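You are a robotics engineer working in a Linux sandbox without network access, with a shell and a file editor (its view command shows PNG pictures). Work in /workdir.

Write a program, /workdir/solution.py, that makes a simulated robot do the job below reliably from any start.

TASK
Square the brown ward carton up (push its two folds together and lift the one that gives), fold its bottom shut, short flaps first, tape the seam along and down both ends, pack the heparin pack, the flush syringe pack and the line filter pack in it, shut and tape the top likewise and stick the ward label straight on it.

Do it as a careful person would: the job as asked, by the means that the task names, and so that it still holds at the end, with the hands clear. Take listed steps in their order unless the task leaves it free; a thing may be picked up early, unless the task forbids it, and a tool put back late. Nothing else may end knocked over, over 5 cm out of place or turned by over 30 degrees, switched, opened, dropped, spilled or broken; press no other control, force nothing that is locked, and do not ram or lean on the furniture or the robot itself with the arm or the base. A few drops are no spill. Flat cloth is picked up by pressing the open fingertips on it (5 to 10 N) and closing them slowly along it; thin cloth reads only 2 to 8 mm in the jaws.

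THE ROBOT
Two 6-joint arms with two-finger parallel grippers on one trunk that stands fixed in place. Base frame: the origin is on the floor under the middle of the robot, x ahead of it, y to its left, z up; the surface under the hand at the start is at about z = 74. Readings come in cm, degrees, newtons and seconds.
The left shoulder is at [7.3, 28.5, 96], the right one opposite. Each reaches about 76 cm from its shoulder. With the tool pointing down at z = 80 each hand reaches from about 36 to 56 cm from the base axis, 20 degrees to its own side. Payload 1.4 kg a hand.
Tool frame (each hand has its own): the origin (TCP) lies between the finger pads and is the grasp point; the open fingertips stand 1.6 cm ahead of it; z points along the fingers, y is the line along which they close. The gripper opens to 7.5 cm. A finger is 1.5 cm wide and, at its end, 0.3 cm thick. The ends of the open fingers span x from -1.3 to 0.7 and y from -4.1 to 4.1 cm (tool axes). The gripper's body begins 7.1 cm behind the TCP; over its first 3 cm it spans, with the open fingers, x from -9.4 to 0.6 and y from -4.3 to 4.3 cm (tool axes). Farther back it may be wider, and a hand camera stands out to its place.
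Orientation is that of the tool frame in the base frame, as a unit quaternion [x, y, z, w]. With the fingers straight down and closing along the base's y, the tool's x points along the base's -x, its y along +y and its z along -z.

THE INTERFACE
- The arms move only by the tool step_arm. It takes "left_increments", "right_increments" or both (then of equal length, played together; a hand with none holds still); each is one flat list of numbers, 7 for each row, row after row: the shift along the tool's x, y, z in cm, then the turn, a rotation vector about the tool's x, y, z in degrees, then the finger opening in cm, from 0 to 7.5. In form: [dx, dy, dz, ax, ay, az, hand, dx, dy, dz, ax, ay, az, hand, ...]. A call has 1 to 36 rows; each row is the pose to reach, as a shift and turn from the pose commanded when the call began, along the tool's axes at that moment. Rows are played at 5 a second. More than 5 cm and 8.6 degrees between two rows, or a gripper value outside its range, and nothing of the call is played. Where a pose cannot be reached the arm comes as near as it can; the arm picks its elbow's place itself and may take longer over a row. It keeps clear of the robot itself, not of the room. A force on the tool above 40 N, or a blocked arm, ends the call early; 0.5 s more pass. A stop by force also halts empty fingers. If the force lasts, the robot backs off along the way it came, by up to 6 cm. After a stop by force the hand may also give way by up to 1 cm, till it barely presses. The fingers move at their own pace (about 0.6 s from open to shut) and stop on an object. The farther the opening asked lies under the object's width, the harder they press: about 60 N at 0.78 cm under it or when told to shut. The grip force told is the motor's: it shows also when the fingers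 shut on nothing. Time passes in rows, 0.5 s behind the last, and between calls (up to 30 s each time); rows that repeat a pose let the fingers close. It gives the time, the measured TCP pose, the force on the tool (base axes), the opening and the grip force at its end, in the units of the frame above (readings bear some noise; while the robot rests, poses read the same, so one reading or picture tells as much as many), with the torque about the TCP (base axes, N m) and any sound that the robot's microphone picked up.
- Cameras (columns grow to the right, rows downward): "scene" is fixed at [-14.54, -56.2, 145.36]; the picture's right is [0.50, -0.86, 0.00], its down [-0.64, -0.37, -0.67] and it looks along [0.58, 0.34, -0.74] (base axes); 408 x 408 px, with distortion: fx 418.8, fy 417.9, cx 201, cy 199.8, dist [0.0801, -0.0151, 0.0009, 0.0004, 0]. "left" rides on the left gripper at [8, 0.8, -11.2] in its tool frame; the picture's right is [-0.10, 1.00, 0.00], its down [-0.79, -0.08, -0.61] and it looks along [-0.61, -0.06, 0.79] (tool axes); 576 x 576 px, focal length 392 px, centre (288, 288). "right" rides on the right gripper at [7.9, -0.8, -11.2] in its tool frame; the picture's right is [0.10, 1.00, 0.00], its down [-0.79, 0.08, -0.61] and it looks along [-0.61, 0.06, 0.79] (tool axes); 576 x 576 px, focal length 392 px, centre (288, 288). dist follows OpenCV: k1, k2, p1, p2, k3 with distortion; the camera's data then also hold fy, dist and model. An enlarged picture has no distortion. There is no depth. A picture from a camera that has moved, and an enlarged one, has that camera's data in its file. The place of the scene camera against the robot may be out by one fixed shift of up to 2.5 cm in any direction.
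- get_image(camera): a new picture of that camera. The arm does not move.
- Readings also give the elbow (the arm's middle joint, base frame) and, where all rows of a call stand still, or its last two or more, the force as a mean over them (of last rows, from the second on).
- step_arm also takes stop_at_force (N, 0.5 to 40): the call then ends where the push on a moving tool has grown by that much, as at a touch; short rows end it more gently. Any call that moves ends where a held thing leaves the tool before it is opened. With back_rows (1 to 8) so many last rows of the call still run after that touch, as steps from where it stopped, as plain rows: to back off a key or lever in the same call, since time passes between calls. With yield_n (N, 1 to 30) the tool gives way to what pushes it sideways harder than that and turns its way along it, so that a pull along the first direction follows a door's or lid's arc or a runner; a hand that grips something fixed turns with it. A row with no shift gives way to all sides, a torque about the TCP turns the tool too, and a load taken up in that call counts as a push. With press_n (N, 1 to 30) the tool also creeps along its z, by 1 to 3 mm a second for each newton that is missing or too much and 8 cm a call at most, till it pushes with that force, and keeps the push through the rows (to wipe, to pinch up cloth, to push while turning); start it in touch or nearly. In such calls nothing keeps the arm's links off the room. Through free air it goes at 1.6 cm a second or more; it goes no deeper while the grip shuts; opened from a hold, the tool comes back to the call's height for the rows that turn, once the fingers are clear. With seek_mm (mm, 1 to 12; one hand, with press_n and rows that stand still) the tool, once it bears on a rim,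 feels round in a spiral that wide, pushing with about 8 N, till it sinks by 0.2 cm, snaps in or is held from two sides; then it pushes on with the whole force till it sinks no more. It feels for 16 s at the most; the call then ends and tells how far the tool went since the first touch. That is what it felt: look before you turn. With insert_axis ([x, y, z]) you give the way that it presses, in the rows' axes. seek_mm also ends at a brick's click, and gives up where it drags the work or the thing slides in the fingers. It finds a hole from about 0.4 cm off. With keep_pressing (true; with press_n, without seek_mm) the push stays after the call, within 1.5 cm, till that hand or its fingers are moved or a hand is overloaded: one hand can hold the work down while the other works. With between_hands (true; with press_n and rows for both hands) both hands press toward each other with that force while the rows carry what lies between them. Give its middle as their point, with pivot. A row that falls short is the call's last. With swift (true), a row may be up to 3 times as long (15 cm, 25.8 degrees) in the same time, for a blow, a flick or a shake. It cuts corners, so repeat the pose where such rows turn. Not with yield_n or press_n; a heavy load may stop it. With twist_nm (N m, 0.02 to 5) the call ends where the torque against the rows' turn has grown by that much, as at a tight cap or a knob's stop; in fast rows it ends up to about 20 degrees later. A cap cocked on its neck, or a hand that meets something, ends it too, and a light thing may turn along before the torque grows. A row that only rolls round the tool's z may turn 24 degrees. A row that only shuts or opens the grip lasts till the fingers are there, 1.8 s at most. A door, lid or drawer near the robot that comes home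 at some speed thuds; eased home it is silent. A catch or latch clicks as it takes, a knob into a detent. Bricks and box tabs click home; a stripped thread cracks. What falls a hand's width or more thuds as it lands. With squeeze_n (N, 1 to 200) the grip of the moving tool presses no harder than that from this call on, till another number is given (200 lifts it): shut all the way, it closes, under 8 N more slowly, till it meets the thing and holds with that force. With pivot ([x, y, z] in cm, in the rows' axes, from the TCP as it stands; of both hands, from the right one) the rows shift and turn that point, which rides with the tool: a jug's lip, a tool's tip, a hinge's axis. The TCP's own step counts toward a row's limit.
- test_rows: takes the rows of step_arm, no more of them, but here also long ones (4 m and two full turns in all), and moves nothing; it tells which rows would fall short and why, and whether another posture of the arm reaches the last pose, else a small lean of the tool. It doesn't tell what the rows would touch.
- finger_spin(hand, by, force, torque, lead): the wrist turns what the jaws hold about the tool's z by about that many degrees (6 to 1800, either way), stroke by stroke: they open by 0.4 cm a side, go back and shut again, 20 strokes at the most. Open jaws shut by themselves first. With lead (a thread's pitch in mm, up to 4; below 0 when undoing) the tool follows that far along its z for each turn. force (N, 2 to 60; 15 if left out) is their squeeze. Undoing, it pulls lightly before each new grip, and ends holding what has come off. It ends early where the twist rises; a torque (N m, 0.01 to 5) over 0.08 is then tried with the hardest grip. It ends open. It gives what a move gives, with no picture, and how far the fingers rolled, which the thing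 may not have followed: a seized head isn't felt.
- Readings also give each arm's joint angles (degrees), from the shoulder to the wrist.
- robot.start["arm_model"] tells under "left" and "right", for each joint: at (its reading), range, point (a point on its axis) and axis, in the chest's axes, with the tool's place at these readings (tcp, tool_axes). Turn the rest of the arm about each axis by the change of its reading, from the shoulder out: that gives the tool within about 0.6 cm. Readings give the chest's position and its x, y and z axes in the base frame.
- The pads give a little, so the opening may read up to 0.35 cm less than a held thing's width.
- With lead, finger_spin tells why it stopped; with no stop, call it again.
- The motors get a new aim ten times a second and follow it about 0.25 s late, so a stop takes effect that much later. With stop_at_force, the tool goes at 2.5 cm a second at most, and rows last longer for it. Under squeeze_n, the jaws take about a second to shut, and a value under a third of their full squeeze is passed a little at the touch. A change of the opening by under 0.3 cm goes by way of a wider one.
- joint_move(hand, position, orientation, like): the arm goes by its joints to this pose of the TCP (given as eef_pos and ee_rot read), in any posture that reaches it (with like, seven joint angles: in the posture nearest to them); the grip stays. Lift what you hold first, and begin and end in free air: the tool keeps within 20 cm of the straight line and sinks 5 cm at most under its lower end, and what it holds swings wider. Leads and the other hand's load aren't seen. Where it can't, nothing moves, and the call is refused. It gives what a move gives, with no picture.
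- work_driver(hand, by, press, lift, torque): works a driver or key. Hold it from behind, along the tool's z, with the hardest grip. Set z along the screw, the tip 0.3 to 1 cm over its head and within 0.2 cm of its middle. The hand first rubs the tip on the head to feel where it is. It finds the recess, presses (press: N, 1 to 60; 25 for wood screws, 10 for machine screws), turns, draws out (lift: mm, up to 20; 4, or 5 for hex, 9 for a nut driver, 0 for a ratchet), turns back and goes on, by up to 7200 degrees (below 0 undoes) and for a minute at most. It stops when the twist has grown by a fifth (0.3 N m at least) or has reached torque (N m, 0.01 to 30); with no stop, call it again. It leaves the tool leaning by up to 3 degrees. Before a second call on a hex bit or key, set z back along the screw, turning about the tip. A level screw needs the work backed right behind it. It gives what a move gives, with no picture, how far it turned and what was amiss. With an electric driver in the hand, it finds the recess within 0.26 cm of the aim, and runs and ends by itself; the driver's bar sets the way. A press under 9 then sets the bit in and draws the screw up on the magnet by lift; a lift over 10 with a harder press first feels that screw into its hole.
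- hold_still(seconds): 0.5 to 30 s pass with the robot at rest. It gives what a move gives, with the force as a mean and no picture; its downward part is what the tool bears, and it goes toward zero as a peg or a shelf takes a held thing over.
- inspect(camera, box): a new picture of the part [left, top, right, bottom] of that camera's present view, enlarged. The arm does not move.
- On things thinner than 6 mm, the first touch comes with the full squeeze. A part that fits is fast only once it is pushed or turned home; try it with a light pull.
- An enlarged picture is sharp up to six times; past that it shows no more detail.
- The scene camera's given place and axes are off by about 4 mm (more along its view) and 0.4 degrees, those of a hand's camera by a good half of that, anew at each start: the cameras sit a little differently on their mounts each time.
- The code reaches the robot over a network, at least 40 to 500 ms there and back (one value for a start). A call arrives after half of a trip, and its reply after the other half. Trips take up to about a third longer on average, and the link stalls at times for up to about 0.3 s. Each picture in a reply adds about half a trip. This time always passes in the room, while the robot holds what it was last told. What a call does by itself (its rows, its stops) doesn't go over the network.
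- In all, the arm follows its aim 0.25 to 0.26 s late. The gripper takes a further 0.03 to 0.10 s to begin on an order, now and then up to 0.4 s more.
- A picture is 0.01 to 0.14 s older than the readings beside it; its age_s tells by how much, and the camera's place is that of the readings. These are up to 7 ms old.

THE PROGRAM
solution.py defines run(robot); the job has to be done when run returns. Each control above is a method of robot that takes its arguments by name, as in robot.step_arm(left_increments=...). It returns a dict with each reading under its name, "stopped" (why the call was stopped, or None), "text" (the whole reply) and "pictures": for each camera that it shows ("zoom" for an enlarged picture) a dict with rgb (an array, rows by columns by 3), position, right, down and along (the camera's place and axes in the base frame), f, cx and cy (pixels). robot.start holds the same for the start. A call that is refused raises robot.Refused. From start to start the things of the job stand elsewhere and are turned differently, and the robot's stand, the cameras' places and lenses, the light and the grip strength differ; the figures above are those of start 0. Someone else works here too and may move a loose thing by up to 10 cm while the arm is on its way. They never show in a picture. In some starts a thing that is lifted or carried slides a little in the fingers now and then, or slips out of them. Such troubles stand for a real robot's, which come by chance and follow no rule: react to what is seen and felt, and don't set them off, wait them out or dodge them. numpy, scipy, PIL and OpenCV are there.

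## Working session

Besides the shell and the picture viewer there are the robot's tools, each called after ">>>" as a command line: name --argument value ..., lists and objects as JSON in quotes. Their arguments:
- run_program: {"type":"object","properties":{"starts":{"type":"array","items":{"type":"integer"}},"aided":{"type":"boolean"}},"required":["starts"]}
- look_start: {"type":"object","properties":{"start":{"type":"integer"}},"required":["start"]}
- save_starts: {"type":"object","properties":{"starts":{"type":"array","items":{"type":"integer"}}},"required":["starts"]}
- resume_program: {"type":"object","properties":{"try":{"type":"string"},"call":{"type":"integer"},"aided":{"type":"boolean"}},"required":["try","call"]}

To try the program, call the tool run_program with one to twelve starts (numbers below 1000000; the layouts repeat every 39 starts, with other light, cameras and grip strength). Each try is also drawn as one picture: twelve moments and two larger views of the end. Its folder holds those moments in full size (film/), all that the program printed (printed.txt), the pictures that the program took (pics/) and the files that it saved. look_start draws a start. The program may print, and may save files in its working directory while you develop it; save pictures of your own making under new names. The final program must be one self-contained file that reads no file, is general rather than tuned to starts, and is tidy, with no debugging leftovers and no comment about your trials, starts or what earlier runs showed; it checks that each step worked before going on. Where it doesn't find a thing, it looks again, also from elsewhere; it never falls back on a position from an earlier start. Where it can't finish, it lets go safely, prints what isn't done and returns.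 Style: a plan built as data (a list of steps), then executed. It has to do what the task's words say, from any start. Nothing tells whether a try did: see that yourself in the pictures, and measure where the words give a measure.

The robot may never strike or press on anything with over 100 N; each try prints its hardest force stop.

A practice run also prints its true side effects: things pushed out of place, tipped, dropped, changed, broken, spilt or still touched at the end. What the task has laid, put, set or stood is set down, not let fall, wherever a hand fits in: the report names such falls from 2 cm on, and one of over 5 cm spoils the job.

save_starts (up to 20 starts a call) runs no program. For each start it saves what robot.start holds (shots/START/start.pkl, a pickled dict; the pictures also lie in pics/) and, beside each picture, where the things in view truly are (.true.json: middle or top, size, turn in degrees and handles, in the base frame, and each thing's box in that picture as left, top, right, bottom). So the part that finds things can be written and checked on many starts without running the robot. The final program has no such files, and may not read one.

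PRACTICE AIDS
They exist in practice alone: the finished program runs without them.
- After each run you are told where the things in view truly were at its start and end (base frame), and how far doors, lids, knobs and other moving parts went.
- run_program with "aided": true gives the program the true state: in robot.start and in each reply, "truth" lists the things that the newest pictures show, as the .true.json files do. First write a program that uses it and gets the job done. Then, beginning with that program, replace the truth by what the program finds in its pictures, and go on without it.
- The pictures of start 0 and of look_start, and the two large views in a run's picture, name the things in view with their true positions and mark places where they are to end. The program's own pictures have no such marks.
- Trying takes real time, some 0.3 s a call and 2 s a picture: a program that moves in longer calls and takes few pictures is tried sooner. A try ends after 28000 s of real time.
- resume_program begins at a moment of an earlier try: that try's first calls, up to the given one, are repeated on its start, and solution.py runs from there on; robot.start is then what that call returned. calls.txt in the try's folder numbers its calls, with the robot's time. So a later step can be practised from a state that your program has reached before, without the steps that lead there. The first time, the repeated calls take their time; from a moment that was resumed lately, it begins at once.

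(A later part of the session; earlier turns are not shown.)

```bash
cd /workdir && cat src/d_vision.py src/e_things.py
```

```text
# ---------------------------------------------------------------- pictures

def ramp(value, low, high):
    return np.clip((value - low) / (high - low), 0, 1)


def sample(image, pixels, outside=0.0):
    pixels = np.asarray(pixels, np.float32)
    return cv2.remap(image, pixels[..., 0], pixels[..., 1], cv2.INTER_LINEAR, borderValue=outside)


class View:
    """A hand camera's picture, split by colour. The hand truly stands a little off its reading: self.error tells how."""

    def __init__(self, picture, hand, read, width, other_balls, calibration, tables):
        self.hand, self.tool, self.rgb = hand, calibration.true(hand, read), picture['rgb']
        given = Pose(picture['position'], np.column_stack([picture[k] for k in ('right', 'down', 'along')]))
        self.camera = self.tool @ calibration.mount(hand, read.inverse() @ given)
        self.focal, self.centre = picture['f'], np.array([picture['cx'], picture['cy']])
        self.eye, self.error, self.offset = self.camera, np.zeros(6), calibration.offset.copy()
        self.slopes = calibration.slopes(hand, self.tool, self.camera)
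        red, green, blue = cv2.split(np.log(cv2.GaussianBlur(self.rgb.astype(np.float32), (0, 0), 0.8) + 1))
        warm, cool, light = red - green, blue - green, (red + green + blue) / 3
        greenish = (warm + cool < -0.12) & (warm < 0) & (cool > -0.3) & (light > 3.8)
        if greenish.sum() > 4000 or hand not in tables:
            tables.setdefault(hand, []).append([np.median(part[greenish]) if greenish.any() else usual
                                                for part, usual in ((warm, -0.12), (cool, -0.09), (light, 4.7))])
        table = np.median(tables[hand], axis=0).astype(np.float32)
        warm, cool, self.light = warm - table[0], cool - table[1], light - table[2]
        lit = ramp(self.light, -1.25, -0.95)
        self.colour = {
            'table': ramp(np.hypot(warm, cool), 0.13, 0.07) * lit,
            'card': ramp(warm, 0.17, 0.27) * ramp(cool + 0.1 * warm, -0.11, -0.19) * ramp(warm + cool, 0.45, 0.33) * lit,
            'tape': ramp(warm - cool, 0.8, 0.95) * ramp(cool, -0.25, -0.35) * lit,
            'red': ramp(warm + cool, 0.42, 0.6) * lit,
            'green': ramp(warm + cool, -0.2, -0.4) * ramp(cool, 0, -0.1) * lit,
            'blue': ramp(cool - warm, 0.25, 0.45) * ramp(cool, 0.15, 0.25) * lit,
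            'white': ramp(np.hypot(warm - 0.17, cool - 0.05), 0.17, 0.11) * ramp(self.light, -0.3, -0.1),
            'dark': 1 - ramp(self.light, -0.85, -0.6)}
        self.colour['pack'] = (1 - self.colour['table']) * (1 - self.colour['card']) * ramp(self.light, -0.85, -0.6)
        plain = self.colour['table'] + self.colour['card'] + self.colour['tape'] + self.colour['red'] < 0.5
        robot = (self.paint([box.corners() for box in TRUNK.values()]) | self.blot(other_balls, 1.5)) & plain
        fingers = self.blot(arm_balls(hand, self.tool, width)[:20], 1.3) & (self.light < -0.7)
        fingers[430:, 40:540] = 1
        robot = cv2.morphologyEx(robot | fingers, cv2.MORPH_OPEN, np.ones((3, 3)))
        self.open = 1 - cv2.dilate(robot, np.ones((5, 5))).astype(np.float32)

    def blot(self, balls, margin):
        canvas = np.zeros(self.light.shape, np.uint8)
        for ball, place in zip(balls, self.camera.local(balls[:, :3])):
            if place[2] > ball[3] + 1:
                middle = np.clip(self.centre + self.focal * place[:2] / place[2], -5000, 5000)
                radius = self.focal * (ball[3] + margin) * np.linalg.norm(place) / place[2] ** 2 + 8
                cv2.circle(canvas, tuple(int(k) for k in middle), int(min(radius, 3000)), 1, -1)
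        return canvas

    def true(self, pose, error=None):
        """Where something that rides on the hand truly is."""
        error = self.error if error is None else error
        return pose.turned(error[:3], self.tool.p) + error[3:]

    def adjust(self, error):
        self.error = np.array(error)
        self.eye = self.true(self.camera)

    def project(self, points, error=None):
        local = (self.eye if error is None else self.true(self.camera, error)).local(points)
        return self.centre + self.focal * local[..., :2] / np.maximum(local[..., 2:], 1)

    def ground(self, pixels, height):
        """Where the rays through these pixels meet a level plane."""
        rays = np.insert((np.asarray(pixels, float) - self.centre) / self.focal, 2, 1, axis=-1) @ self.eye.R.T
        return self.eye.p + rays * ((height - self.eye.p[2]) / np.minimum(rays[..., 2:], -0.05))

    def outline(self, corners):
        """The outline of a convex body in the picture, cut off in front of the lens."""
        local = self.eye.local(corners)
        front, behind = local[local[:, 2] > 2], local[local[:, 2] <= 2]
        if len(behind) and len(front):
            share = (front[:, None, 2:] - 2) / (front[:, None, 2:] - behind[None, :, 2:])
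            front = np.vstack([front, (front[:, None] + (behind[None] - front[:, None]) * share).reshape(-1, 3)])
        return cv2.convexHull(np.float32(self.centre + self.focal * front[:, :2] / front[:, 2:]))[:, 0] if len(front) else None

    def paint(self, bodies, scale=1, inks=None):
        canvas = np.zeros((self.rgb.shape[0] // scale, self.rgb.shape[1] // scale), np.uint8)
        for k, outline in enumerate(map(self.outline, bodies)):
            if outline is not None:
                cv2.fillConvexPoly(canvas, np.int32((outline + 0.5) * 16 / scale - 8), inks[k] if inks else 1, shift=4)
        return canvas

    def evidence(self, colour, scale):
        """For each pixel of a smaller picture, how much it speaks for (+1) or against (-1) this colour."""
        size = self.rgb.shape[1] // scale, self.rgb.shape[0] // scale
        return cv2.resize((2 * self.colour[colour] - 1) * self.open, size, interpolation=cv2.INTER_AREA)


def edge_marks(view, parts, reach, screens=()):
    """Points on the visible edges of the (colour, box) parts, and where the picture has the edge, up to 'reach' pixels off.

    Gives rows of: two corner numbers, the share between them, the edge's normal, the place found and a weight."""
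    eye, corners = view.eye, [box.corners() for _, box in parts]
    covered = {colour: view.paint([c for c, part in zip(corners, parts) if part[0] == colour]).astype(np.float32) for colour, _ in parts}
    steps, marks, first = np.arange(-reach - 3, reach + 4), [], 0
    for (colour, box), points in zip(parts, corners):
        first += len(points)
        depth, pixels = eye.local(points)[:, 2], view.project(points)
        if depth.min() < 1.5:
            continue
        hull = cv2.convexHull(np.float32(pixels), returnPoints=False)[:, 0]
        rows = [(i, j, (k + 0.5) / count) for i, j in zip(hull, np.roll(hull, -1))
                for count in [min(60, int(np.linalg.norm(pixels[i] - pixels[j]) / 7 + 0.4))] for k in range(count)]
        if not rows:
            continue
        rows = np.array(rows)
        i, j, share = rows[:, 0].astype(int), rows[:, 1].astype(int), rows[:, 2:]
        spots = points[i] + (points[j] - points[i]) * share
        place, along = view.project(spots), pixels[j] - pixels[i]
        normal = along[:, ::-1] * [1, -1] / np.linalg.norm(along, axis=1)[:, None]
        normal *= np.sign(((place - pixels.mean(axis=0)) * normal).sum(axis=1))[:, None]
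        line = place[:, None] + normal[:, None] * steps[None, :, None]
        clear = sample(view.open, line) > 0.9
        seen = clear[:, reach:reach + 7].all(axis=1)
        for other in [part[1] for part in parts if part[1] is not box and type(part[1]) is Box] + list(screens):
            seen &= ~other.hides(eye.p, spots)
        inner = sample(covered[colour], line[:, reach + 6:reach + 7])[:, 0] > 0.5
        profile = np.where(inner[:, None], sample(view.light, line) * 5, sample(view.colour[colour], line))
        fall = sum(profile[:, 3 - k:len(steps) - 3 - k] - profile[:, 3 + k:len(steps) - 3 + k] for k in (1, 2, 3)) / 3
        fall = np.where(inner[:, None], np.minimum(np.abs(fall), 0.5) + 0.05 * np.abs(fall), fall)
        fall *= clear[:, :-6] & clear[:, 6:]
        best = np.argmax(fall * (1 - 0.3 * (steps[3:-3] / reach) ** 2), axis=1)
        weight = (fall.max(axis=1) > 0.3) * np.where(inner, 0.4 * (reach < 9), 1)
        found = place + normal * (best - reach)[:, None]
        marks.append(np.column_stack([i + first - len(points), j + first - len(points), share, normal, found, weight, inner])[seen])
    return np.vstack(marks) if marks else np.zeros((0, 9))


class Fit:
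    """Fits the numbers of a model so that its edges lie on those of the pictures; with a calibration, also the views' errors."""

    def __init__(self, views, model, guess, spread, calibration=None, reaches=(14, 9, 6, 4, 3), screens=(), start=None):
        self.views, self.model, count = views, model, len(guess)
        state = np.concatenate([guess if start is None else start] + [view.error for view in views]).astype(float)
        prior, firmness = np.array(guess, float), np.diag(np.array(spread, float) ** -2)
        if calibration:
            links = np.vstack([view.slopes for view in views])
            doubt = calibration.doubt + np.diag(calibration.DRIFT ** 2)
            expected = np.concatenate([view.slopes @ (calibration.offset - view.offset) for view in views])
            scatter = links @ doubt @ links.T + np.diag(np.tile(calibration.EACH_VIEW, len(views)) ** 2)
            prior, firmness = np.r_[prior, expected], block_diag(firmness, np.linalg.inv(scatter))
        free = len(prior)
        for reach in reaches:
            parts = model(state[:count])
            marks = [edge_marks(view, parts, reach, screens) for view in views]
            weight, inner = np.vstack(marks)[:, 7:].T
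            miss = self.misses(state, marks)
            slopes = np.column_stack([(self.misses(state + step, marks) - miss) / 0.01 for step in np.eye(len(state))[:free] * 0.01])
            for _ in range(4):
                trust = weight / (1 + (miss / (0.4 * reach)) ** 2) ** 1.5 / 16
                curvature = slopes.T * trust @ slopes + firmness
                state[:free] -= np.linalg.solve(curvature, slopes.T * trust @ miss + firmness @ (state[:free] - prior))
                miss = self.misses(state, marks)
            for view, error in zip(views, state[count:].reshape(-1, 6)):
                view.adjust(error)
        left = np.linalg.inv(curvature)
        self.values, self.doubt = state[:count], np.sqrt(np.diag(left))[:count]
        self.count = int(((np.abs(miss) < 2.5) & (weight > 0) & (inner == 0)).sum())
        self.match = self.count / max(1, (inner == 0).sum())
        if calibration:
            gain = doubt @ links.T @ np.linalg.inv(scatter)
            self.learned = calibration.offset + gain @ (state[count:] - expected), doubt - gain @ (scatter - left[count:, count:]) @ gain.T

    def misses(self, state, marks):
        count = len(state) - 6 * len(self.views)
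        corners, misses = np.vstack([box.corners() for _, box in self.model(state[:count])]), []
        for view, error, rows in zip(self.views, state[count:].reshape(-1, 6), marks):
            one, two = corners[rows[:, 0].astype(int)], corners[rows[:, 1].astype(int)]
            misses.append(((view.project(one + (two - one) * rows[:, 2:3], error) - rows[:, 5:7]) * rows[:, 3:5]).sum(axis=1))
        return np.concatenate(misses)


def climb(score, start, steps, rounds=5):
    """A pattern search for the highest score."""
    here, steps = np.array(start, float), np.array(steps, float)
    best = score(here)
    for _ in range(rounds):
        for _ in range(12):
            before = here
            for step in np.diag(steps)[steps > 0]:
                for trial in (here + step, here - step):
                    value = score(trial)
                    if value > best:
                        here, best = trial, value
                        break
            if here is before:
                break
            value = score(2 * here - before)
            if value > best:
                here, best = 2 * here - before, value
        steps = steps / 2
    return best, here


class Eyes(Mover):
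    def __init__(self, robot):
        super().__init__(robot)
        self.tables = {}

    def look(self, *hands):
        return [View(self.call('get_image', camera=hand)['pictures'][hand], hand, self.read(hand), self.width(hand),
                     arm_balls(OTHER[hand], self.pose(OTHER[hand]), self.width(OTHER[hand])), self.calibration, self.tables)
                for hand in hands]

    def learn(self, fit):
        self.calibration.offset, self.calibration.doubt = fit.learned
        self.command = {hand: self.calibration.true(hand, self.sent[hand]) for hand in SIDE}


# ---------------------------------------------------------------- the things of the job, as (colour, box) parts about a foot on the table

PACKS = {'heparin pack': ('blue', (10, 5.2, 4.2)), 'flush syringe pack': ('green', (13, 4.6, 3.6)), 'line filter pack': ('red', (7.5, 5, 4))}
HUB = np.array([3.8, 0.8, 5.4])
SHAPES = {
    'flat carton': [('card', Box(Pose([0, 0, 0.2]), (36.7, 25.3, 0.3))),
                    ('card', Box(Pose([-7.45, 0, 1.1]), (21.8, 25.3, 0.3))),
                    ('card', Box(Pose([10.95, 0, 0.85], turn(Y * 2)), (14.8, 25.3, 0.3)))],
    'tape gun': [('red', Box(Pose([-9.5, -1.75, 2.9]), (11.6, 2.2, 3.0))),
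                 ('tape', Box(level(11.0, -1.5, 2.9, -58), (6.6, 0.1, 4.8))),
                 ('tape', Drum(Pose(HUB - Z * 2.5), (10.5, 10.5, 4.8))),
                 ('red', Drum(Pose(HUB), (7, 7, 0.1)))],
    'ward label': [('dark', Box(Pose([0, 2.6, 3.7]), (11.6, 11.2, 7.4))),
                   ('white', Box(Pose([0, 0, 7.5]), (7.6, 11.4, 0.05)))],
    **{name: [('pack', Box(Pose(Z * size[2] / 2), size))] for name, (_, size) in PACKS.items()}}
MARKS = {'flat carton': ('card', 0.8), 'tape gun': ('red', HUB[2]), 'ward label': ('dark', 5),
         **{name: (colour, size[2] - 0.7) for name, (colour, size) in PACKS.items()}}


def parts_of(name, place):
    """The parts of a thing that lies at (x, y, yaw)."""
    foot = level(place[0], place[1], TABLE, place[2])
    return [(colour, type(box)(foot @ box.pose, box.size)) for colour, box in SHAPES[name]]


class Cover:
    """Scores how well parts cover the pixels of their colours."""

    def __init__(self, views, colours, scale=4):
        self.views, self.colours, self.scale = views, list(colours), scale
        self.evidence = [[view.evidence(colour, scale) for colour in self.colours] for view in views]

    def sums(self, parts):
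        """The evidence under the parts, and how many pixels that can be seen they cover."""
        total = area = 0
        corners = [box.corners() for _, box in parts]
        for view, evidence in zip(self.views, self.evidence):
            canvas = view.paint(corners, self.scale, [1 + self.colours.index(colour) for colour, _ in parts])
            left, top, width, height = cv2.boundingRect(canvas)
            window = np.s_[top:top + height, left:left + width]
            for k, layer in enumerate(evidence):
                under = layer[window][canvas[window] == k + 1]
                total, area = total + under.sum(), area + np.abs(under).sum()
        return total, area


def blobs(views, colour, height):
    """The middles and areas (cm2) of the patches of a colour, taken to lie at this height over the table."""
    found = []
    for view in views:
        mask = cv2.morphologyEx(np.uint8(view.colour[colour] * view.open > 0.5), cv2.MORPH_OPEN, np.ones((2, 2)))
        _, _, stats, middles = cv2.connectedComponentsWithStats(mask)
        for pixels, middle in zip(stats[1:, 4], middles[1:]):
            if pixels > 12:
                here, right, down = view.ground([middle, middle + [1, 0], middle + [0, 1]], TABLE + height)
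                found.append((here, pixels * abs(cross(right - here, down - here)[2])))
    return sorted(found, key=lambda blob: -blob[1])


def search(views, name, allowed, guess=None):
    """The place (x, y, yaw) at which a thing explains the pictures best, and the share of its pixels that agree."""
    colour, height = MARKS[name]
    least = {'card': 60, 'dark': 15}.get(colour, 12 if name == 'tape gun' else 0.4)
    seeds = []
    for spot, area in blobs(views, colour, height):
        if area > least and allowed(spot) and all(np.linalg.norm(spot - seed) > 3 for seed in seeds):
            seeds.append(spot)
    anchor = HUB[:2] if name == 'tape gun' else np.zeros(2)
    cover = Cover(views, {colour for colour, _ in SHAPES[name]}, 2 if name in PACKS else 4)

    def placed(values):
        return np.r_[values[:2] - turn(Z * values[2])[:2, :2] @ anchor, values[2]]

    def score(values):
        return cover.sums(parts_of(name, placed(values)))[0]

    period = 360 if name in ('tape gun', 'ward label') else 180
    starts = [(*seed[:2], yaw) for seed in seeds[:5] for yaw in range(0, period, 30)]
    tries = sorted((climb(score, start, (2.5, 2.5, 15), 1) for start in starts), key=lambda pair: -pair[0])[:6]
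    starts = [values for _, values in tries] + ([] if guess is None else [np.r_[level(*guess[:2], 0, guess[2]).at(*anchor, 0)[:2], guess[2]]])
    best = None
    for total, values in (climb(score, start, (1.2, 1.2, 8), 3) for start in starts):
        parts = parts_of(name, placed(values))
        share = 0.5 + 0.5 * total / max(1, cover.sums(parts)[1])
        if name in PACKS:
            bands = [(view.colour[colour] * view.paint([parts[0][1].corners()])).sum() for view in views]
            total *= min(1, sum(bands) / (0.04 * max(total, 1) * 4))
        if total > 30 and allowed(values) and (best is None or total * share ** 4 > best[0]):
            best = total * share ** 4, placed(values), share
    return best and best[1:]


# ---------------------------------------------------------------- the table and what stands on it for good

CELL = 0.5
GRID = np.stack(np.meshgrid(np.arange(-30, 110, CELL), np.arange(-100, 70, CELL), [TABLE], indexing='ij'), axis=-1)[:, :, 0]


def floor_plan(views):
    """For each cell of the table's plane: whether any view shows bare table there, and whether any shows white."""
    bare, white = np.zeros((2, *GRID.shape[:2]), np.float32)
    for view in views:
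        pixels = view.project(GRID)
        near = (view.eye.local(GRID)[..., 2] > 5) & (np.linalg.norm(GRID - view.camera.p, axis=2) < 80)
        for plan, colour in ((bare, 'table'), (white, 'white')):
            np.maximum(plan, sample(view.colour[colour] * view.open, pixels) * near, out=plan)
    bare = cv2.morphologyEx(np.uint8(bare > 0.6), cv2.MORPH_OPEN, np.ones((5, 5)))
    _, patches, stats, _ = cv2.connectedComponentsWithStats(bare)
    bare = (stats[patches, 4] * CELL ** 2 > 80) & (patches > 0)
    return bare, (white > 0.5) & ~bare


class Desk:
    """The table's frame (x away from the robot, y to the left) and its edges, with walls behind and to the left."""

    def __init__(self, bare, white, toward):
        cells = GRID[bare]
        rim = GRID[bare & (cv2.dilate(np.uint8(white), np.ones((5, 5))) > 0)]

        def straight(yaw):
            return sum((rim @ axis > np.percentile(cells @ axis, 99.8) - 1.5).sum() for axis in (heading(yaw), heading(yaw + 90)))

        self.yaw = max(np.arange(toward - 60, toward + 60), key=straight)
        self.frame = level(0, 0, TABLE, self.yaw)
        (self.front, self.right, _), (self.back, self.left, _) = np.percentile(self.frame.local(cells), (0.1, 99.9), axis=0)
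        self.boxes = {'left wall': Box(self.frame @ Pose([0, self.left + 11, 0]), (400, 20, 200)),
                      'back wall': Box(self.frame @ Pose([self.back + 11, 0, 0]), (20, 400, 200))}

    def holds(self, points, margin=0):
        local = np.atleast_2d(self.frame.local(points))
        return bool((local[:, :2] > [self.front + margin, -999]).all() and (local[:, :2] < [self.back - margin, self.left - margin]).all())

    def find_leaflets(self, bare, white):
        """Leaflets stand like tents: a straight white foot with bare table before it and beside it."""
        signed = np.float32(white) - bare
        spots = np.stack(np.meshgrid(*[np.arange(-26, 26.1, CELL)] * 2, [0], indexing='ij'), axis=-1)[:, :, 0]
        depth = self.frame.local(GRID)[..., 0]
        scores = []
        for yaw in np.arange(-24, 25, 3) + self.yaw:
            x, y, _ = np.moveaxis(spots @ turn(Z * yaw), 2, 0)
            kernel = 1.0 * ((x > 0) & (x < 3) & (abs(y) < 21)) - ((x < 0) & (x > -3) & (abs(y) < 21)) - ((x > 0) & (x < 5) & (abs(abs(y) - 23) < 2))
            scores.append(cv2.filter2D(signed, -1, kernel / np.abs(kernel).sum()) * (depth < self.back - 8) * (depth > self.front + 20))
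        scores = np.array(scores)
        for name in ('leaflet', 'other leaflet'):
            k, i, j = np.unravel_index(scores.argmax(), scores.shape)
            if scores[k, i, j] > 0.3:
                foot = level(*GRID[i, j], self.yaw - 24 + 3 * k)
                self.boxes[name] = Box(foot @ Pose(ZERO, turn(Y * 20)) @ Pose([8, 0, 9]), (16, 43, 39))
                scores[:, np.abs(foot.local(GRID)[..., 1]) < 38] = 0
```

```bash
cd /workdir && cat tmp/sv1.py tmp/vis.py tmp/env.py dev/harness.py dev/dry.py dev/v3.py dev/mk.sh tmp/last.sh
```

```text
exec(open('/workdir/tmp/vis.py').read())
import time
ims=[]
for run in sys.argv[1:]:
    V=load(run,fresh=True); T=V[-1].T; cal=V[0].cal; t=time.time()
    p,share=search(V,'flat carton',lambda s:True); print(run,'flat',miss(T,'flat carton',p),round(share,2),end=' ')
    p[2]=wrap(p[2]-60,180)+60
    f=Fit(V,lambda x:parts_of('flat carton',x),p,(5,5,10),cal,reaches=(40,28,18,10,6,4,3)); print(miss(T,'flat carton',f.values),round(f.match,2),f.count,round(time.time()-t,1))
    bare,white=floor_plan(V); D=Desk(bare,white,bearing(p)); D.find_leaflets(bare,white); print('  desk',D.yaw.round(),np.round([D.front,D.back,D.left,D.right]),{k:(b.pose.p[:2],b.pose.yaw.round()) for k,b in D.boxes.items() if 'leaf' in k},T['carton leaflet']['centre'],T['carton leaflet']['yaw']+90)
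    for v in V: v.open*=1-v.paint([b.corners() for b in D.boxes.values()])*(v.colour['table']<.5)
    P={'flat carton':f.values}
    for name in SHAPES:
        if name in P: continue
        t=time.time(); ok=lambda s:D.holds([s[0],s[1],74],1) and (name=='tape gun' or D.frame.local([s[0],s[1],0])[1]>D.frame.local([*P['tape gun'][:2],0])[1]+15)
        r=search(V,name,ok)
        if r: P[name]=r[0]; print('  ',name[:8],miss(T,name,r[0]),round(r[1],2),round(time.time()-t,1),end='')
        else: print('  ',name,'not found')
    model=lambda x:[q for n,p in zip(P,x.reshape(-1,3)) for q in parts_of(n,p)]; t=time.time()
    f=Fit(V,model,np.concatenate(list(P.values())),np.tile((3,3,10),len(P)),cal); print('\n   joint',round(f.match,2),round(time.time()-t,1),*[miss(T,n,p) for n,p in zip(P,f.values.reshape(-1,3))]); print('   ',f.learned[0][:6],f.learned[0][15:21])
    im=np.dstack([white*255,bare*160+white*255,white*255]).astype(np.uint8)
    for c,b in model(f.values)+[(0,b) for k,b in D.boxes.items()]:
        o=cv2.convexHull(np.float32((b.corners()[:,1::-1]-GRID[0,0,1::-1])/CELL)); cv2.polylines(im,[np.int32(o)],True,(255,0,0),1)
    ims+=[im[::-1,::-1][:,:].copy()]+[overlay(V[k],model(f.values)) for k in (1,4,6)]
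sheet(ims[:16],4,300)
exec(open('/workdir/tmp/env.py').read())
import glob,json
from PIL import Image
def load(run,sel=lambda d:True,fresh=False):
    D=pickle.load(open(run+'/views.pkl','rb')); fs=[f for f in sorted(glob.glob(run+'/pics/*.png')) if '/000_' not in f and ('left' in f or 'right' in f)][-len(D):]
    for d,f in zip(D,fs): d['file']=f
    D=[d for d in D if sel(d)]; V=[]; tables={}; cal=Calibration()
    for d in D:
        h=d['hand']; fs=[d['file']]
        pic=dict(d['pic'],rgb=np.array(Image.open(fs[0]).convert('RGB')))
        if not fresh: cal=Calibration(); cal.offset,cal.doubt=d['cal']; tables=d['tables']
        v=View(pic,h,Pose(*d['read']),d['width'],d['other'],cal,tables); v.rec=d; v.T=d['T']; v.cal=cal; V.append(v)
    return V
COL=dict(table=(0,160,0),card=(200,140,60),white=(255,255,255),tape=(255,200,0),red=(255,0,0),green=(0,255,200),blue=(0,0,255))
def classes(v):
    im=np.zeros(v.rgb.shape)+90*(1-v.colour['dark'][...,None])
    for k,c in COL.items(): a=v.colour[k][...,None]; im=im*(1-a)+a*np.array(c)
    im[v.open<.5]=(120,0,120); return im.astype(np.uint8)
def overlay(v,parts,marks=True,col=(0,255,255)):
    im=v.rgb.copy()
    for c,b in parts:
        o=v.outline(b.corners())
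        if o is not None: cv2.polylines(im,[np.int32(o*16)],True,col,1,cv2.LINE_AA,4)
    if marks:
        for m in edge_marks(v,parts,4): cv2.circle(im,(int(m[5]),int(m[6])),1,(255,0,0) if m[7]==0 else (0,0,255) if m[8] else (255,255,0),-1)
    return im
def sheet(ims,cols=4,size=300,out='tmp/m.png'):
    ims=[cv2.resize(i,(size,size),interpolation=cv2.INTER_AREA) for i in ims]; ims+=[ims[0]*0]*(-len(ims)%cols)
    Image.fromarray(np.vstack([np.hstack(ims[k:k+cols]) for k in range(0,len(ims),cols)])).save(out)

def truthplace(T,name):
    if name=='flat carton':
        a=np.array(T['left wall']['centre']); k=np.array(T['back wall']['centre']); return np.array([*((a*15+k*22)/37)[:2],bearing(a-k)])
    t=T[{'tape gun':'red tape gun'}.get(name,name)]; return np.array([*t['centre'][:2],t['yaw']])
def miss(T,name,p):
    try: d=np.array(p)-truthplace(T,name)
    except KeyError: return None
    d[2]=wrap(d[2],360 if name in('tape gun','ward label') else 180); return d.round(1)
import sys,pickle,os
os.chdir('/workdir')
import glob as _g
exec(''.join(open(f).read() for f in sorted(_g.glob('src/*.py'))))
np.set_printoptions(precision=2, suppress=True, linewidth=190)


# ---- development harness
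import pickle, base64, time, traceback, copy
np.set_printoptions(precision=2, suppress=True, linewidth=190)
KNOWN = ['t:', 'chest', 'stops so far', 'stopped in'] + [h + k for h in SIDE for k in ('_eef', '_ee_rot', '_ft_', '_gripper_w', '_finger_f', '_joint a', '_elbow', '_mean f', ' joints allow')]
LOG = dict(n=0, T={}, fresh=[], views=[], step='')
def note(r):
    if r.get('truth') is not None: LOG['fresh'] = []
    for t in r.get('truth') or []:
        k = t['name'].replace('brown ward carton ', ''); LOG['T'][k] = t; LOG['fresh'].append(k)
_call, _look = Arms.call, Eyes.look
def call(self, name, **kw):
    LOG['n'] += 1; r = _call(self, name, **kw); note(r); LOG['last'] = r
    if name not in ('get_image', 'inspect'):
        extra = [l[:170] for l in r['text'].split('\n') if not any(l.startswith(p) for p in KNOWN)]
        if extra: print('  !', LOG['n'], extra)
    return r
def look(self, *hands):
    out = []
    for h in hands:
        out += _look(self, h); p = LOG['last']['pictures'][h]; P = self.read(h); O = self.pose(OTHER[h])
        LOG['views'].append(dict(n=LOG['n'], step=LOG['step'], hand=h, pic={k: v for k, v in p.items() if k != 'rgb'}, read=(P.p, P.R), width=self.width(h), other=arm_balls(OTHER[h], O, self.width(OTHER[h])),
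                                 cal=(self.calibration.offset.copy(), self.calibration.doubt.copy()), T=dict(LOG['T']), fresh=list(LOG['fresh']), tables=copy.deepcopy(self.tables)))
    pickle.dump(LOG['views'], open('views.pkl', 'wb'))
    return out
Arms.call, Eyes.look = call, look
def truth(*tag):
    T = LOG['T']; c = T.get('brown ward carton', {}) if 'brown ward carton' in LOG['fresh'] else {}
    print(f"#{LOG['n']}", *tag, *([c['centre'], c['yaw'], c['tilt']] if c else []), ' '.join(f"{''.join(w[0] for w in k.split())}={t['now']:.0f}" for k, t in sorted(T.items()) if 'now' in t and k in LOG['fresh'] and k != 'back wall' and (abs(t['now']) > .5)))
"""kinematic dry run of solution.py: python3 dev/dry.py START"""
import sys,pickle,json,glob,io,contextlib
ns={}; exec(open('/workdir/solution.py').read(),ns); globals().update(ns)
class Fake:
    class Refused(Exception): pass
    def __init__(s,n):
        s.start=pickle.load(open(f'/workdir/shots/{n}/start.pkl','rb'))
        s.truth=[t for f in glob.glob(f'/workdir/shots/{n}/pics/*.true.json') for t in json.load(open(f))['things']]
        s.start['truth']=s.truth; s.n=0; s.msgs=[]
        s.P={h:forward(h,np.delete(s.start[h+'_joint angles'],2))[0] for h in SIDE}; s.g={h:7.5 for h in SIDE}
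        s.W=dict(TRUNK); s.W['table']=Box(Pose([40,0,69]),(200,200,9))
        for t in s.truth:
            if 'size' in t and 'centre' in t and t['name']!='brown ward carton' and 'leaflet' not in t['name']: s.W[t['name']]=Box(level(*t['centre'],t['yaw']),t['size'])
    def reply(s):
        r={'text':'t: 0','stopped':None,'truth':s.truth,'pictures':dict(s.start['pictures'],zoom=s.start['pictures']['left'])}
        for h in SIDE: r.update({h+'_eef_pos':s.P[h].p,h+'_joint angles':np.insert(inverse(h,s.P[h])[0],2,0),h+'_gripper_width':s.g[h],h+'_ft_force':np.zeros(3),h+'_ft_torque':np.zeros(3)})
        return r
    def step_arm(s,**k):
        s.n+=1; rows={h:np.reshape(k[h+'_increments'],(-1,7)) for h in SIDE if h+'_increments' in k}; P0=dict(s.P); worst={}
        for i in range(len(next(iter(rows.values())))):
            for h,r in rows.items():
                P=P0[h]@Pose(r[i,:3],turn(r[i,3:6])); d,a=P.gap(s.P[h]); s.P[h]=P; s.g[h]=r[i,6]
                c={'reach':inverse(h,P)[1]/5,'row':min(5-d,8.6-a)}
                B=arm_balls(h,P,r[i,6]); c.update({n:w.distance(B) for n,w in s.W.items()})
                O=arm_balls(OTHER[h],s.P[OTHER[h]],s.g[OTHER[h]])
                c['other arm']=(np.linalg.norm(B[:,None,:3]-O[None,:,:3],axis=2)-B[:,None,3]-O[None,:,3]).min()-1
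                for n,v in c.items():
                    if v<min(0,worst.get((h,n),0)): worst[h,n]=v
        if worst: s.msgs.append(f'call {s.n}: '+', '.join(f'{h[0]} {n} {v:.1f}' for (h,n),v in worst.items()))
        return s.reply()
    def other(s,**k): s.n+=1; return s.reply()
    get_image=inspect=hold_still=other
f=Fake(int(sys.argv[1]))
import os
if os.environ.get('PRE'): exec(os.environ['PRE'])
with contextlib.redirect_stdout(io.StringIO() if len(sys.argv)<3 else sys.stdout): run(f)
print('\n'.join(f.msgs[:25]) or 'dry run clean',f.n,'calls')
def post(h,a,r,z,p,ro=0): return Pose(shoulder(h)*[1,1,0]+heading(a)*r+Z*z,pointing(a,p,ro))
def run(robot):
    note(robot.start); b=Eyes(robot)
    b.things={'low':Box(Pose([50,0,80]),(200,200,12))}
    for h,v in (('left',(-32,34,106,70)),('right',(-68,19,98,98)),('right',(-25,21,100,92)),('right',(15,26,104,78)),('right',(12,32,110,66)),('right',(-55,24,103,80)),('left',(-52,34,107,70)),('left',(-60,26,102,86))):
        b.travel(h,post(h,*v),0); b.look(h)
#!/bin/bash
cd /workdir; cat src/*.py dev/harness.py "$@" > solution.py; python3 -m py_compile solution.py
#!/bin/bash
# usage: last.sh cols size pattern...   montage of the newest run's pictures
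cd /workdir; R=$(ls -d runs/* | sort -V | tail -1); c=$1; s=$2; shift 2; F=""
for p in "$@"; do F="$F $(ls $R/pics/$p.png 2>/dev/null | grep -v /000_)"; done
python3 tmp/mont.py tmp/m.png $c $s $F
```

```bash
cd /workdir/old/dev1 && for f in lab.py s2.py s3.py s4.py fold.py fold2.py f3.py twist.py; do echo "#### $f"; cat $f; done
```

```text
#### lab.py


# ---- laboratory helpers
import pickle
np.set_printoptions(precision=2, suppress=True, linewidth=170)
az = heading
KNOWN = ['t:', 'chest', 'stops so far', 'stopped in'] + [h + k for h in SIDE for k in ('_eef', '_ee_rot', '_ft_', '_gripper_w', '_finger_f', '_joint a', '_elbow', '_mean f', ' joints allow')]
class Lab(Mover):
    def __init__(self, robot):
        self.T = {}; self.n = 0; self.note(robot.start); Mover.__init__(self, robot)
    def note(self, r):
        self.fresh = []
        for t in r.get('truth') or []:
            k = t['name'].replace('brown ward carton ', ''); self.T[k] = t; self.fresh.append(k)
    def call(self, name, **kw):
        self.n += 1; r = Arms.call(self, name, **kw); self.note(r)
        if name not in ('get_image', 'inspect'):
            extra = [l[:150] for l in r['text'].split('\n') if not any(l.startswith(p) for p in KNOWN)]
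            if extra: print('  !', self.n, extra)
        return r
    def pic(self, c): return self.call('get_image', camera=c)['pictures'][c]
    def zoom(self, c, box): return self.call('inspect', camera=c, box=[int(b) for b in box])['pictures']['zoom']
    def state(self, *tag, only=''):
        T = self.T; c = T.get('brown ward carton', {}) if 'brown ward carton' in self.fresh else {}
        print(f'#{self.n}', *tag, *([c['centre'], c['yaw'], c['tilt']] if c else []), ' '.join(f"{''.join(w[0] for w in k.split())}={t['now']:.0f}" for k, t in sorted(T.items()) if 'now' in t and k in self.fresh and k != 'back wall' and (abs(t['now']) > .5)))
    def flat(self):
        t = self.T['inside']; u = az(t['yaw'] + 180); v = cross(Z, u); C = np.array(t['top']) - 4.7 * v; C[2] = 74
        return (lambda s, t, z=0: C + u * (11 - s) + v * t + Z * z), u, v
    def clear(self, h, pose, opening=OPEN, skip=()):
        B = arm_balls(h, pose, opening); W = dict(TRUNK)
        for k, t in self.T.items():
            if 'size' in t and 'centre' in t and 'carton' != k[-6:] and not any(s in k for s in skip): W[k] = Box(level(*t['centre'], t['yaw']), t['size'])
        d = {k: w.distance(B) for k, w in W.items()}; d['reach'] = inverse(h, pose)[1] / 5
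        k = min(d, key=d.get); return round(d[k], 1), k
    def go(self, **goals):
        for h, g in goals.items():
            c = self.clear(h, g[0], g[1])
            if c[0] < .5: print('tight', h, c)
        self.play({h: self.swing(h, g[0], opening=g[1]) for h, g in goals.items()})
def best(h, p, z, y):
    return max([axes(z, y=s * np.asarray(y)) for s in (1, -1)], key=lambda R: inverse(h, Pose(p, R))[1])
def run(robot):
    b = Lab(robot)
    try: trial(b)
    except Trouble as e: print('TROUBLE', b.n, str(e)[:200])
def cam_mount(h):
    s=SIDE[h]; al=unit([-.61,-.06*s,.79]); r=unit([-.10*s,1,0]); return Pose([8,.8*s,-11.2],axes(al,x=r))
def eye_pose(b,h,target,dist,azs,els,skip=()):
    bestp=None
    for a in azs:
      for e in els:
        d=heading(a,-e)
        for r in range(0,360,20):
            C=Pose(np.asarray(target)-d*dist,axes(d,x=cross(d,Z))@turn(Z*r)); P=C@cam_mount(h).inverse()
            m=min(inverse(h,P)[1]/5,4); q=inverse(h,P)[0]
            if m<=0: continue
            B=arm_balls(h,P,7.5); O=arm_balls(OTHER[h],b.command[OTHER[h]],7.5)
            m=min(m,b.clear(h,P,skip=skip)[0],(B[:,2]-B[:,3]).min()-76,(np.linalg.norm(B[:,None,:3]-O[None,:,:3],axis=2)-B[:,None,3]-O[None,:,3]).min()-2)-abs(q[5])*.003
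            if bestp is None or m>bestp[0]: bestp=(m,P,a,e,r)
    if bestp[0]<1: print('eye tight',bestp[0],bestp[2:])
    return bestp[1]
def project(p,P):
    d=np.asarray(P,float)-p['position'];z=d@p['along']
    return np.stack([p['cx']+p['f']*(d@p['right'])/z,p['cy']+p['f']*(d@p['down'])/z],-1)
def zoom_at(b,h,P,size):
    C=b.pose(h)@cam_mount(h); l=C.local(P); c=288+392*l[:2]/l[2]; r=392*size/2/l[2]; c=np.clip(c,r,576-r)
    return b.zoom(h,[*(c-r),*(c+r)])
def szoom(b,P,size):
    p=b.robot.start['pictures'].get('scene') or b.pic('scene'); b.robot.start['pictures']['scene']=p
    c=project(p,P); r=p['f']*size/2/((np.asarray(P)-p['position'])@p['along']); c=np.clip(c,r,408-r)
    return b.zoom('scene',[*(c-r),*(c+r)])
def boxframe(b,end='bottom'):
    """upper rim frame from the truth: x toward the left wall"""
    T=b.T; pts=[];E1=[]
    for k,sg in (('left',1),('right',-1)):
        n=f'{k} {end} flap'
        if n in b.seen: pts.append((np.array(T[n]['pivot']),11*sg,0))
    for k,sg in (('front',1),('back',-1)):
        n=f'{k} {end} flap'
        if n in b.seen: pts.append((np.array(T[n]['pivot'])-Z*.4,0,7.5*sg*(1 if end=='bottom' else -1)))
    if len(pts)<2: print('few points',b.seen)
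    r=least_squares(lambda x:np.concatenate([level(*x).at(a,c,0)-p for p,a,c in pts]),[*pts[0][0],120])
    return level(*r.x)
def look(b,*cams):
    b.seen=set()
    for c in cams or ('scene','left','right'): b.pic(c); b.seen|=set(b.fresh)
    b.fresh=list(b.seen)
def carton_things(B,short=0,long=0):
    th={'carton body':Box(B@Pose(-Z*(B.p[2]-74)/2),(22.4,15.4,B.p[2]-74+.8))}
    for name,yaw,dist,w,ang in (('near',0,11,14.4,short),('far',180,11,14.4,short),('right',90,7.5,21.6,long),('left',-90,7.5,21.6,long)):
        th[f'carton {name} flap']=Box(B@level(0,0,0,yaw)@Pose([dist,0,.2],turn(Y*-ang))@Pose(Z*3.8),(.4,w,7.6))
    return th
def others(b):
    return {k:Box(level(*t['centre'],t['yaw']),t['size']) for k,t in b.T.items() if 'size' in t and 'centre' in t and 'carton' != k[-6:] and 'leaflet' not in k}
#### s2.py
SP=11.5; SK=8; PI=48
def trial(b):
    at,u,v=b.flat()
    a0=bearing(-v)-SK; d=az(a0); R=axes(az(a0,-PI),x=az(a0+90)); A=np.array([-.3,-3.75,1.6])
    tip=lambda: b.pose('left').at(A)
    P=at(SP,14.1); G=lambda P: placing(P,R,A)
    S=at(22,-5,1); RP=axes(-Z,x=v)
    b.go(left=(G(P+Z*12),7.5),right=(placing(S+Z*10,RP,TIP),7.5))
    b.move('right',placing(S+Z*1,RP,TIP),speed=2); b.move('right',pushing('right',placing(S,RP,TIP),-Z*12),rows=3)
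    b.move('left',G(P+Z*1.2),speed=2)
    b.move('left',G(P-Z*.5),rows=5); z0=tip()[2]; print(z0,b.force('left'))
    b.move('left',G(P+Z*1.5))
    P[2]=z0+.38; b.settle('left',G(P),.05); off=b.command['left'].p-b.pose('left').p
    b.move('left',b.command['left']-v*2.2,speed=.5); b.pic('left'); b.state(tip()-P,b.force('left'))
    H=P-v*8.8
    for ph,r in ((8,6.5),(20,6),(35,5.2),(48,4.4)):
        b.move('left',G(H+r*(v*cos(ph)+Z*sin(ph)))+off,speed=.4); b.pic('left'); b.state(ph,b.force('left'))
    p0=b.command['left']
    b.play({'left':[(p0-R[:,1]*3.6*k/8,7.5*(1-k/8)) for k in range(1,9)]},squeeze_n=20)
    b.move('left',b.command['left'],rows=4,squeeze_n=200);b.pic('left');b.state('pinched',b.width('left'))
    if b.width('left')<.1 and hasattr(b.robot,'joint_move'): return
    b.move('right',b.command['right']+(Z*14-u*12),opening=0)
    FL=Pose([15-SP,5.3,0],turn(X*25)); GR=FL@Pose([0,6,0],axes(az(-90-SK),x=X))    # tool in the left wall's frame
    W0=placing(np.array([44,-6,104.]),turn(Z*50)@turn(X*10),GR.p)
    b.move('left',b.command['left']+Z*8,speed=1.5); b.pic('left'); b.state('up')
    b.move('left',W0@GR,speed=2); b.pic('left'); b.pic('scene'); b.state('air',b.reading['left_ft_torque'])
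    print(b.T['left wall']['centre'],W0.at(7.5,0,0),b.T['back wall']['centre'],W0.at(-11,0,0))
    S=W0.at(-18,3,0); RR=axes(az(30,-50),x=-Z)
    b.go(right=(placing(S+Z*6,RR,TIP),0)); b.move('right',placing(S,RR,TIP),speed=1.5); b.pic('right')
    for th in (20,45,70,90,110):
        b.move('left',(W0@Pose(ZERO,turn(Y*th)))@GR,spin=5); b.pic('scene'); b.state(th,b.reading['left_ft_torque'],b.force('right'))
    b.pic('left');b.pic('right')
    b.move('left',(W0@Pose(ZERO,turn(Y*75)))@GR,spin=5); b.move('right',b.command['right']+Z*4-W0.R[:,0]*8); b.pic('scene'); b.pic('left'); b.state('relaxed')
    b.call('hold_still',seconds=15); b.pic('left'); b.state('15 s')
#### s3.py
SP=11.5; SK=8
def trial(b):
    b.opening['left']=0; b.opening['right']=0
    FL=Pose([15-SP,5.3,0],turn(X*25)); GR=FL@Pose([0,6,0],axes(az(-90-SK),x=X))
    W0=placing(np.array([44,-6,104.]),turn(Z*50)@turn(X*10),GR.p)
    b.move('left',(W0@Pose(ZERO,turn(Y*103)))@GR,spin=5); b.pic('scene'); b.state('over')
    b.move('left',(W0@Pose(ZERO,turn(Y*70)))@GR,spin=5); b.move('right',b.command['right']+Z*4-W0.R[:,0]*8); b.pic('scene'); b.state('relaxed')
    b.travel('right',Pose([25,-48,100],pointing(-30,70)))
    e1=az(120); e2=cross(Z,e1); C=np.array([44,-24,74.])
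    W=Pose(C+11*e1-7.5*e2+Z*12.6,np.column_stack([e2,Z,e1]))
    GR=Pose([15-SP,5.3,0],turn(X*26))@Pose([0,6.8,0],axes(az(-90-SK),x=X))
    print(inverse('left',W@GR),inverse('left',W@GR+Z*4))
    b.move('left',W@GR+(Z*4+e1*4),speed=2,spin=5); b.pic('scene'); b.pic('left'); b.state('hang',b.T['left wall']['centre'],W.at(7.5,0,0))
    b.move('left',W@GR+Z*1,speed=1); b.pic('scene'); b.state('low',b.T['left wall']['centre'],b.force('left'))
    b.move('left',W@GR-Z*.5,speed=1); b.pic('scene'); b.state('down',b.T['left wall']['centre'],b.force('left'))
    for o in (1,1.6,2.5,4): b.move('left',b.command['left'],opening=o,rows=2)
    b.move('left',b.command['left']@Pose(-Z*6)); b.pic('scene'); b.pic('left'); b.pic('right'); b.state('free')
    for k,t in b.T.items():
        if 'wall' in k or 'flap' in k: print(k,t['centre'],t['pivot'],t['axis'])
#### s4.py
SP=11.5; SK=8
def trial(b):
    b.opening['left']=0; b.opening['right']=0
    FL=Pose([15-SP,5.3,0],turn(X*25)); GR0=FL@Pose([0,6,0],axes(az(-90-SK),x=X))
    W0=placing(np.array([44,-6,104.]),turn(Z*50)@turn(X*10),GR0.p)
    GR=Pose([15-SP,5.3,0],turn(X*3))@Pose([0,6.6,0],axes(az(-90-SK),x=X))
    W1=b.command['left']@GR.inverse()@Pose(ZERO,turn(Y*-95)); r0=b.command['right']
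    e1=az(130); e2=cross(Z,e1); C=np.array([42,-16,80.])
    HANG=Pose(C+11*e1-7.5*e2+Z*12.6,np.column_stack([e2,Z,e1]))@Pose([15-SP,5.3,0],turn(X*26))@Pose([0,6.8,0],axes(az(-90-SK),x=X))
    roll=lambda th:(W1@Pose(ZERO,turn(Y*th)))@GR
    for th,dwell in ((115,0),(115,10),(135,0),(155,0)):
        b.move('left',roll(th),spin=5)
        if dwell: b.call('hold_still',seconds=dwell)
        b.pic('scene'); b.state('over',th,b.reading['left_ft_torque'])
        b.move('left',roll(75),spin=5); b.move('right',r0+Z*6-W0.R[:,0]*16); b.pic('scene'); b.state('relaxed')
        b.move('left',roll(75).toward(HANG,.5)+Z*6,speed=2,spin=5); b.pic('scene'); b.state('half')
        b.move('left',HANG,speed=2,spin=5); b.pic('scene'); b.state('hang')
        b.move('left',roll(75).toward(HANG,.5)+Z*6,roll(60),speed=2,spin=5); b.move('right',r0+Z*3,r0)
#### fold.py
SP=11.5; SK=8
def arc(B,yaw,dist,along,r,ph):
    return (B@level(0,0,0,yaw)@Pose([dist,along,0 if dist>9 else .4],turn(Y*-ph))).at(.4,0,r)
def foldpair(b,B,spec,top,skip,dwell):
    paths={}; oth=np.array([[0,0,0,0.]])
    for h,(yaw,dist,r,als) in spec.items():
        n=-(B@level(0,0,0,yaw)).R[:,0]; ra=radial(h,B.p); ch=[]
        for a in range(-60,76,15):
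          for p in range(25,86,10):
            for ro in range(-90,91,30):
              for al in als:
                R=pointing(ra+a*-SIDE[h],p,ro); lean=R[:,2]@n
                if lean>-.45: ch.append((abs(lean-.45)*2+abs(ro)*.004+abs(al)*.1,(R,al,a,p,ro)))
        ps=lambda c,phs=(-20,45,90,top):[placing(arc(B,yaw,dist,c[1],r,ph),c[0],TIP) for ph in phs]
        c,room,why=b.choose(h,ch,ps,opening=0,skip=skip,other=oth,enough=1.5); print(h,c[1:],round(room,1),why)
        oth=np.vstack([arm_balls(h,p,0) for p in ps(c)[2:]])
        paths[h]=ps(c,np.arange(-24,top+1,4))
    for h in paths: b.travel(h,paths[h][0],0)
    for h in paths: b.settle(h,paths[h][0],.2,1)
    n=len(next(iter(paths.values())))
    for i,j in ((0,13),(13,22),(22,n)):
        b.play({h:[(p,0) for p in paths[h][i:j]] for h in paths}); look(b,'scene'); b.state(j*4-28,b.force('left'),b.force('right'))
    b.call('hold_still',seconds=dwell); look(b); b.state('dwelt')
    b.play({h:[(p,0) for p in paths[h][:8:-3]]+[(paths[h][9]+Z*k,0) for k in (2,3)] for h in paths}); look(b); b.state('off')
#### fold2.py
def crease2(b,B,tops):
    paths={}; oth=np.array([[0,0,0,0.]])
    for h,yaw in (('left',0),('right',180)):
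        ch=[(abs(p-70)*.01+abs(al)*.1,(pointing(radial(h,B.p)+a,p,ro),al,a,p,ro)) for a in range(-60,61,15) for p in (55,62,70,80,90) for ro in range(-105,106,15) for al in (-2,0,2)]
        ps=lambda c,phs=(60,100,140):[placing(arc(B,yaw,11,c[1],5.6,ph),c[0],TIP) for ph in phs]
        b.things['rim']=Box(B@level(0,0,0,yaw)@Pose([11,0,-5]),(.4,15,10.4))
        c,room,why=b.choose(h,ch,ps,opening=0,skip=('body','near','far'),other=oth,enough=1.2); print(c[1:],round(room,1),why); b.things.pop('rim')
        oth=np.vstack([arm_balls(h,p,0) for p in ps(c)]); paths[h]=ps(c,np.linspace(55,tops[h],18))
    for h in paths: b.travel(h,paths[h][0],0)
    b.play({h:[(p,0) for p in paths[h]+paths[h][-1:]*3] for h in paths}); look(b,'left','right'); b.state('crease',b.force('left'),b.force('right'))
    b.play({h:[(p,0) for p in paths[h][::-2]+[paths[h][0]@Pose(-Z*2)]] for h in paths})
#### f3.py
def crease(b,B,yaw,top,dwell,h='right'):
    ch=[(abs(p-80)*.02+abs(al)*.1,(pointing(radial(h,B.p)+a,p,ro),al,a,p,ro)) for a in range(-60,61,20) for p in (60,70,80,90) for ro in range(-90,91,30) for al in (-2,0,2)]
    ps=lambda c,phs=(60,100,top):[placing(arc(B,yaw,11,c[1],6,ph),c[0],TIP) for ph in phs]
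    b.things['rim']=Box(B@level(0,0,0,yaw)@Pose([11,0,-5]),(.4,15,10.4))
    c,room,why=b.choose(h,ch,ps,opening=0,skip=('body','near','far'),enough=1.5); print(c[1:],round(room,1),why); b.things.pop('rim')
    P=ps(c,range(55,top+1,5)); b.travel(h,P[0],0)
    b.play({h:[(p,0) for p in P[:-4]]}); look(b,'scene',h); b.state(top-20,b.force(h))
    b.play({h:[(p,0) for p in P[-4:]]}); b.call('hold_still',seconds=dwell); look(b,'scene',h); b.state(top,b.force(h))
    b.play({h:[(p,0) for p in P[::-2]]+[(P[0]+Z*3,0)]}); look(b,'scene',h); b.state('off')
def trial(b):
    b.opening['left']=0; b.opening['right']=0
    look(b); B=boxframe(b); print(B.p,B.yaw); b.things={**others(b),**carton_things(B,70)}
    b.travel('left',Pose([30,10,102],pointing(-30,60)),skip=('carton',))
    crease(b,B,180,155,1); crease(b,B,0,145,5)
    look(b); B=boxframe(b); print(B.p,B.yaw)
    foldpair(b,B,{'left':(-90,7.5,5.3,(8,)),'right':(90,7.5,5.3,(-6,))},88,('carton body','left flap','right flap','near','far'),3)
    B=boxframe(b); print(B.p,B.yaw)
#### twist.py
def flapframe(B,side,ph):
    """x along the hinge toward the near end, z toward the tip"""
    return B@Pose([0,7.5*side,.4],turn(X*ph*side))
def wrench(h,pose,F,M):
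    q=inverse(h,pose)[0]; t=jacobian(h,q).T@np.r_[np.asarray(F)*.573,np.asarray(M)]
    return forward(h,q+np.degrees(t/STIFFNESS))[0]
def twist(b,B,side,top=72,press=9):
    G=Pose([9.3,0,5.8],pointing(180,15)); P=lambda ph:flapframe(B,side,ph)@G
    now=b.T[('front' if side>0 else 'back')+' bottom flap'].get('now',0)
    b.travel('left',P(now)@Pose(-Z*6),3,skip=('carton',)); b.settle('left',P(now)@Pose(-Z*6),.15,1); b.move('left',b.command['left']@Pose(Z*6),speed=1.5)
    print(b.grip('left',0))
    def cmd(ph):
        arm=(P(ph).p-flapframe(B,side,0).p)@B.R[:,1]*-side
        return wrench('left',P(ph),-Z*press,B.R[:,0]*side*max(0,min(.45,(ph-now)*.012)-press*arm*.01))
    for i,j in ((now,top),):
        b.play({'left':[(cmd(ph),0) for ph in np.arange(i,j+1,4)]}); look(b,'scene','right'); b.state(j,b.force('left'),b.reading['left_ft_torque'])
    b.play({'left':[(cmd(top).toward(P(42),k/8),0) for k in range(1,9)]}); b.grip('left',2); b.move('left',b.command['left']+B.R[:,0]*7); look(b); b.state('off')
def shut(b,B,press=20):
    R=pointing(B.yaw+180,45)
    def hold(ph,r=5.6): return pushing('left',placing(B.at(6.5,0,.4+r*cos(ph)+.3*sin(ph)),R,TIP),-Z*press*np.clip((ph-35)/35,0,1)),min(7.5,2*(7.5-r*sin(ph)+.3*cos(ph)))
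    b.travel('left',hold(30)[0]+Z*2,7.5,skip=('carton',)); b.move('left',hold(30)[0])
    b.play({'left':[hold(ph) for ph in range(30,71,4)]}); look(b,'scene','left'); b.state('half',b.force('left'))
    b.play({'left':[hold(ph) for ph in range(74,91,4)]}); look(b,'scene','left'); b.state('shut',b.force('left'),B.local(b.pose('left').at(TIP)))
```

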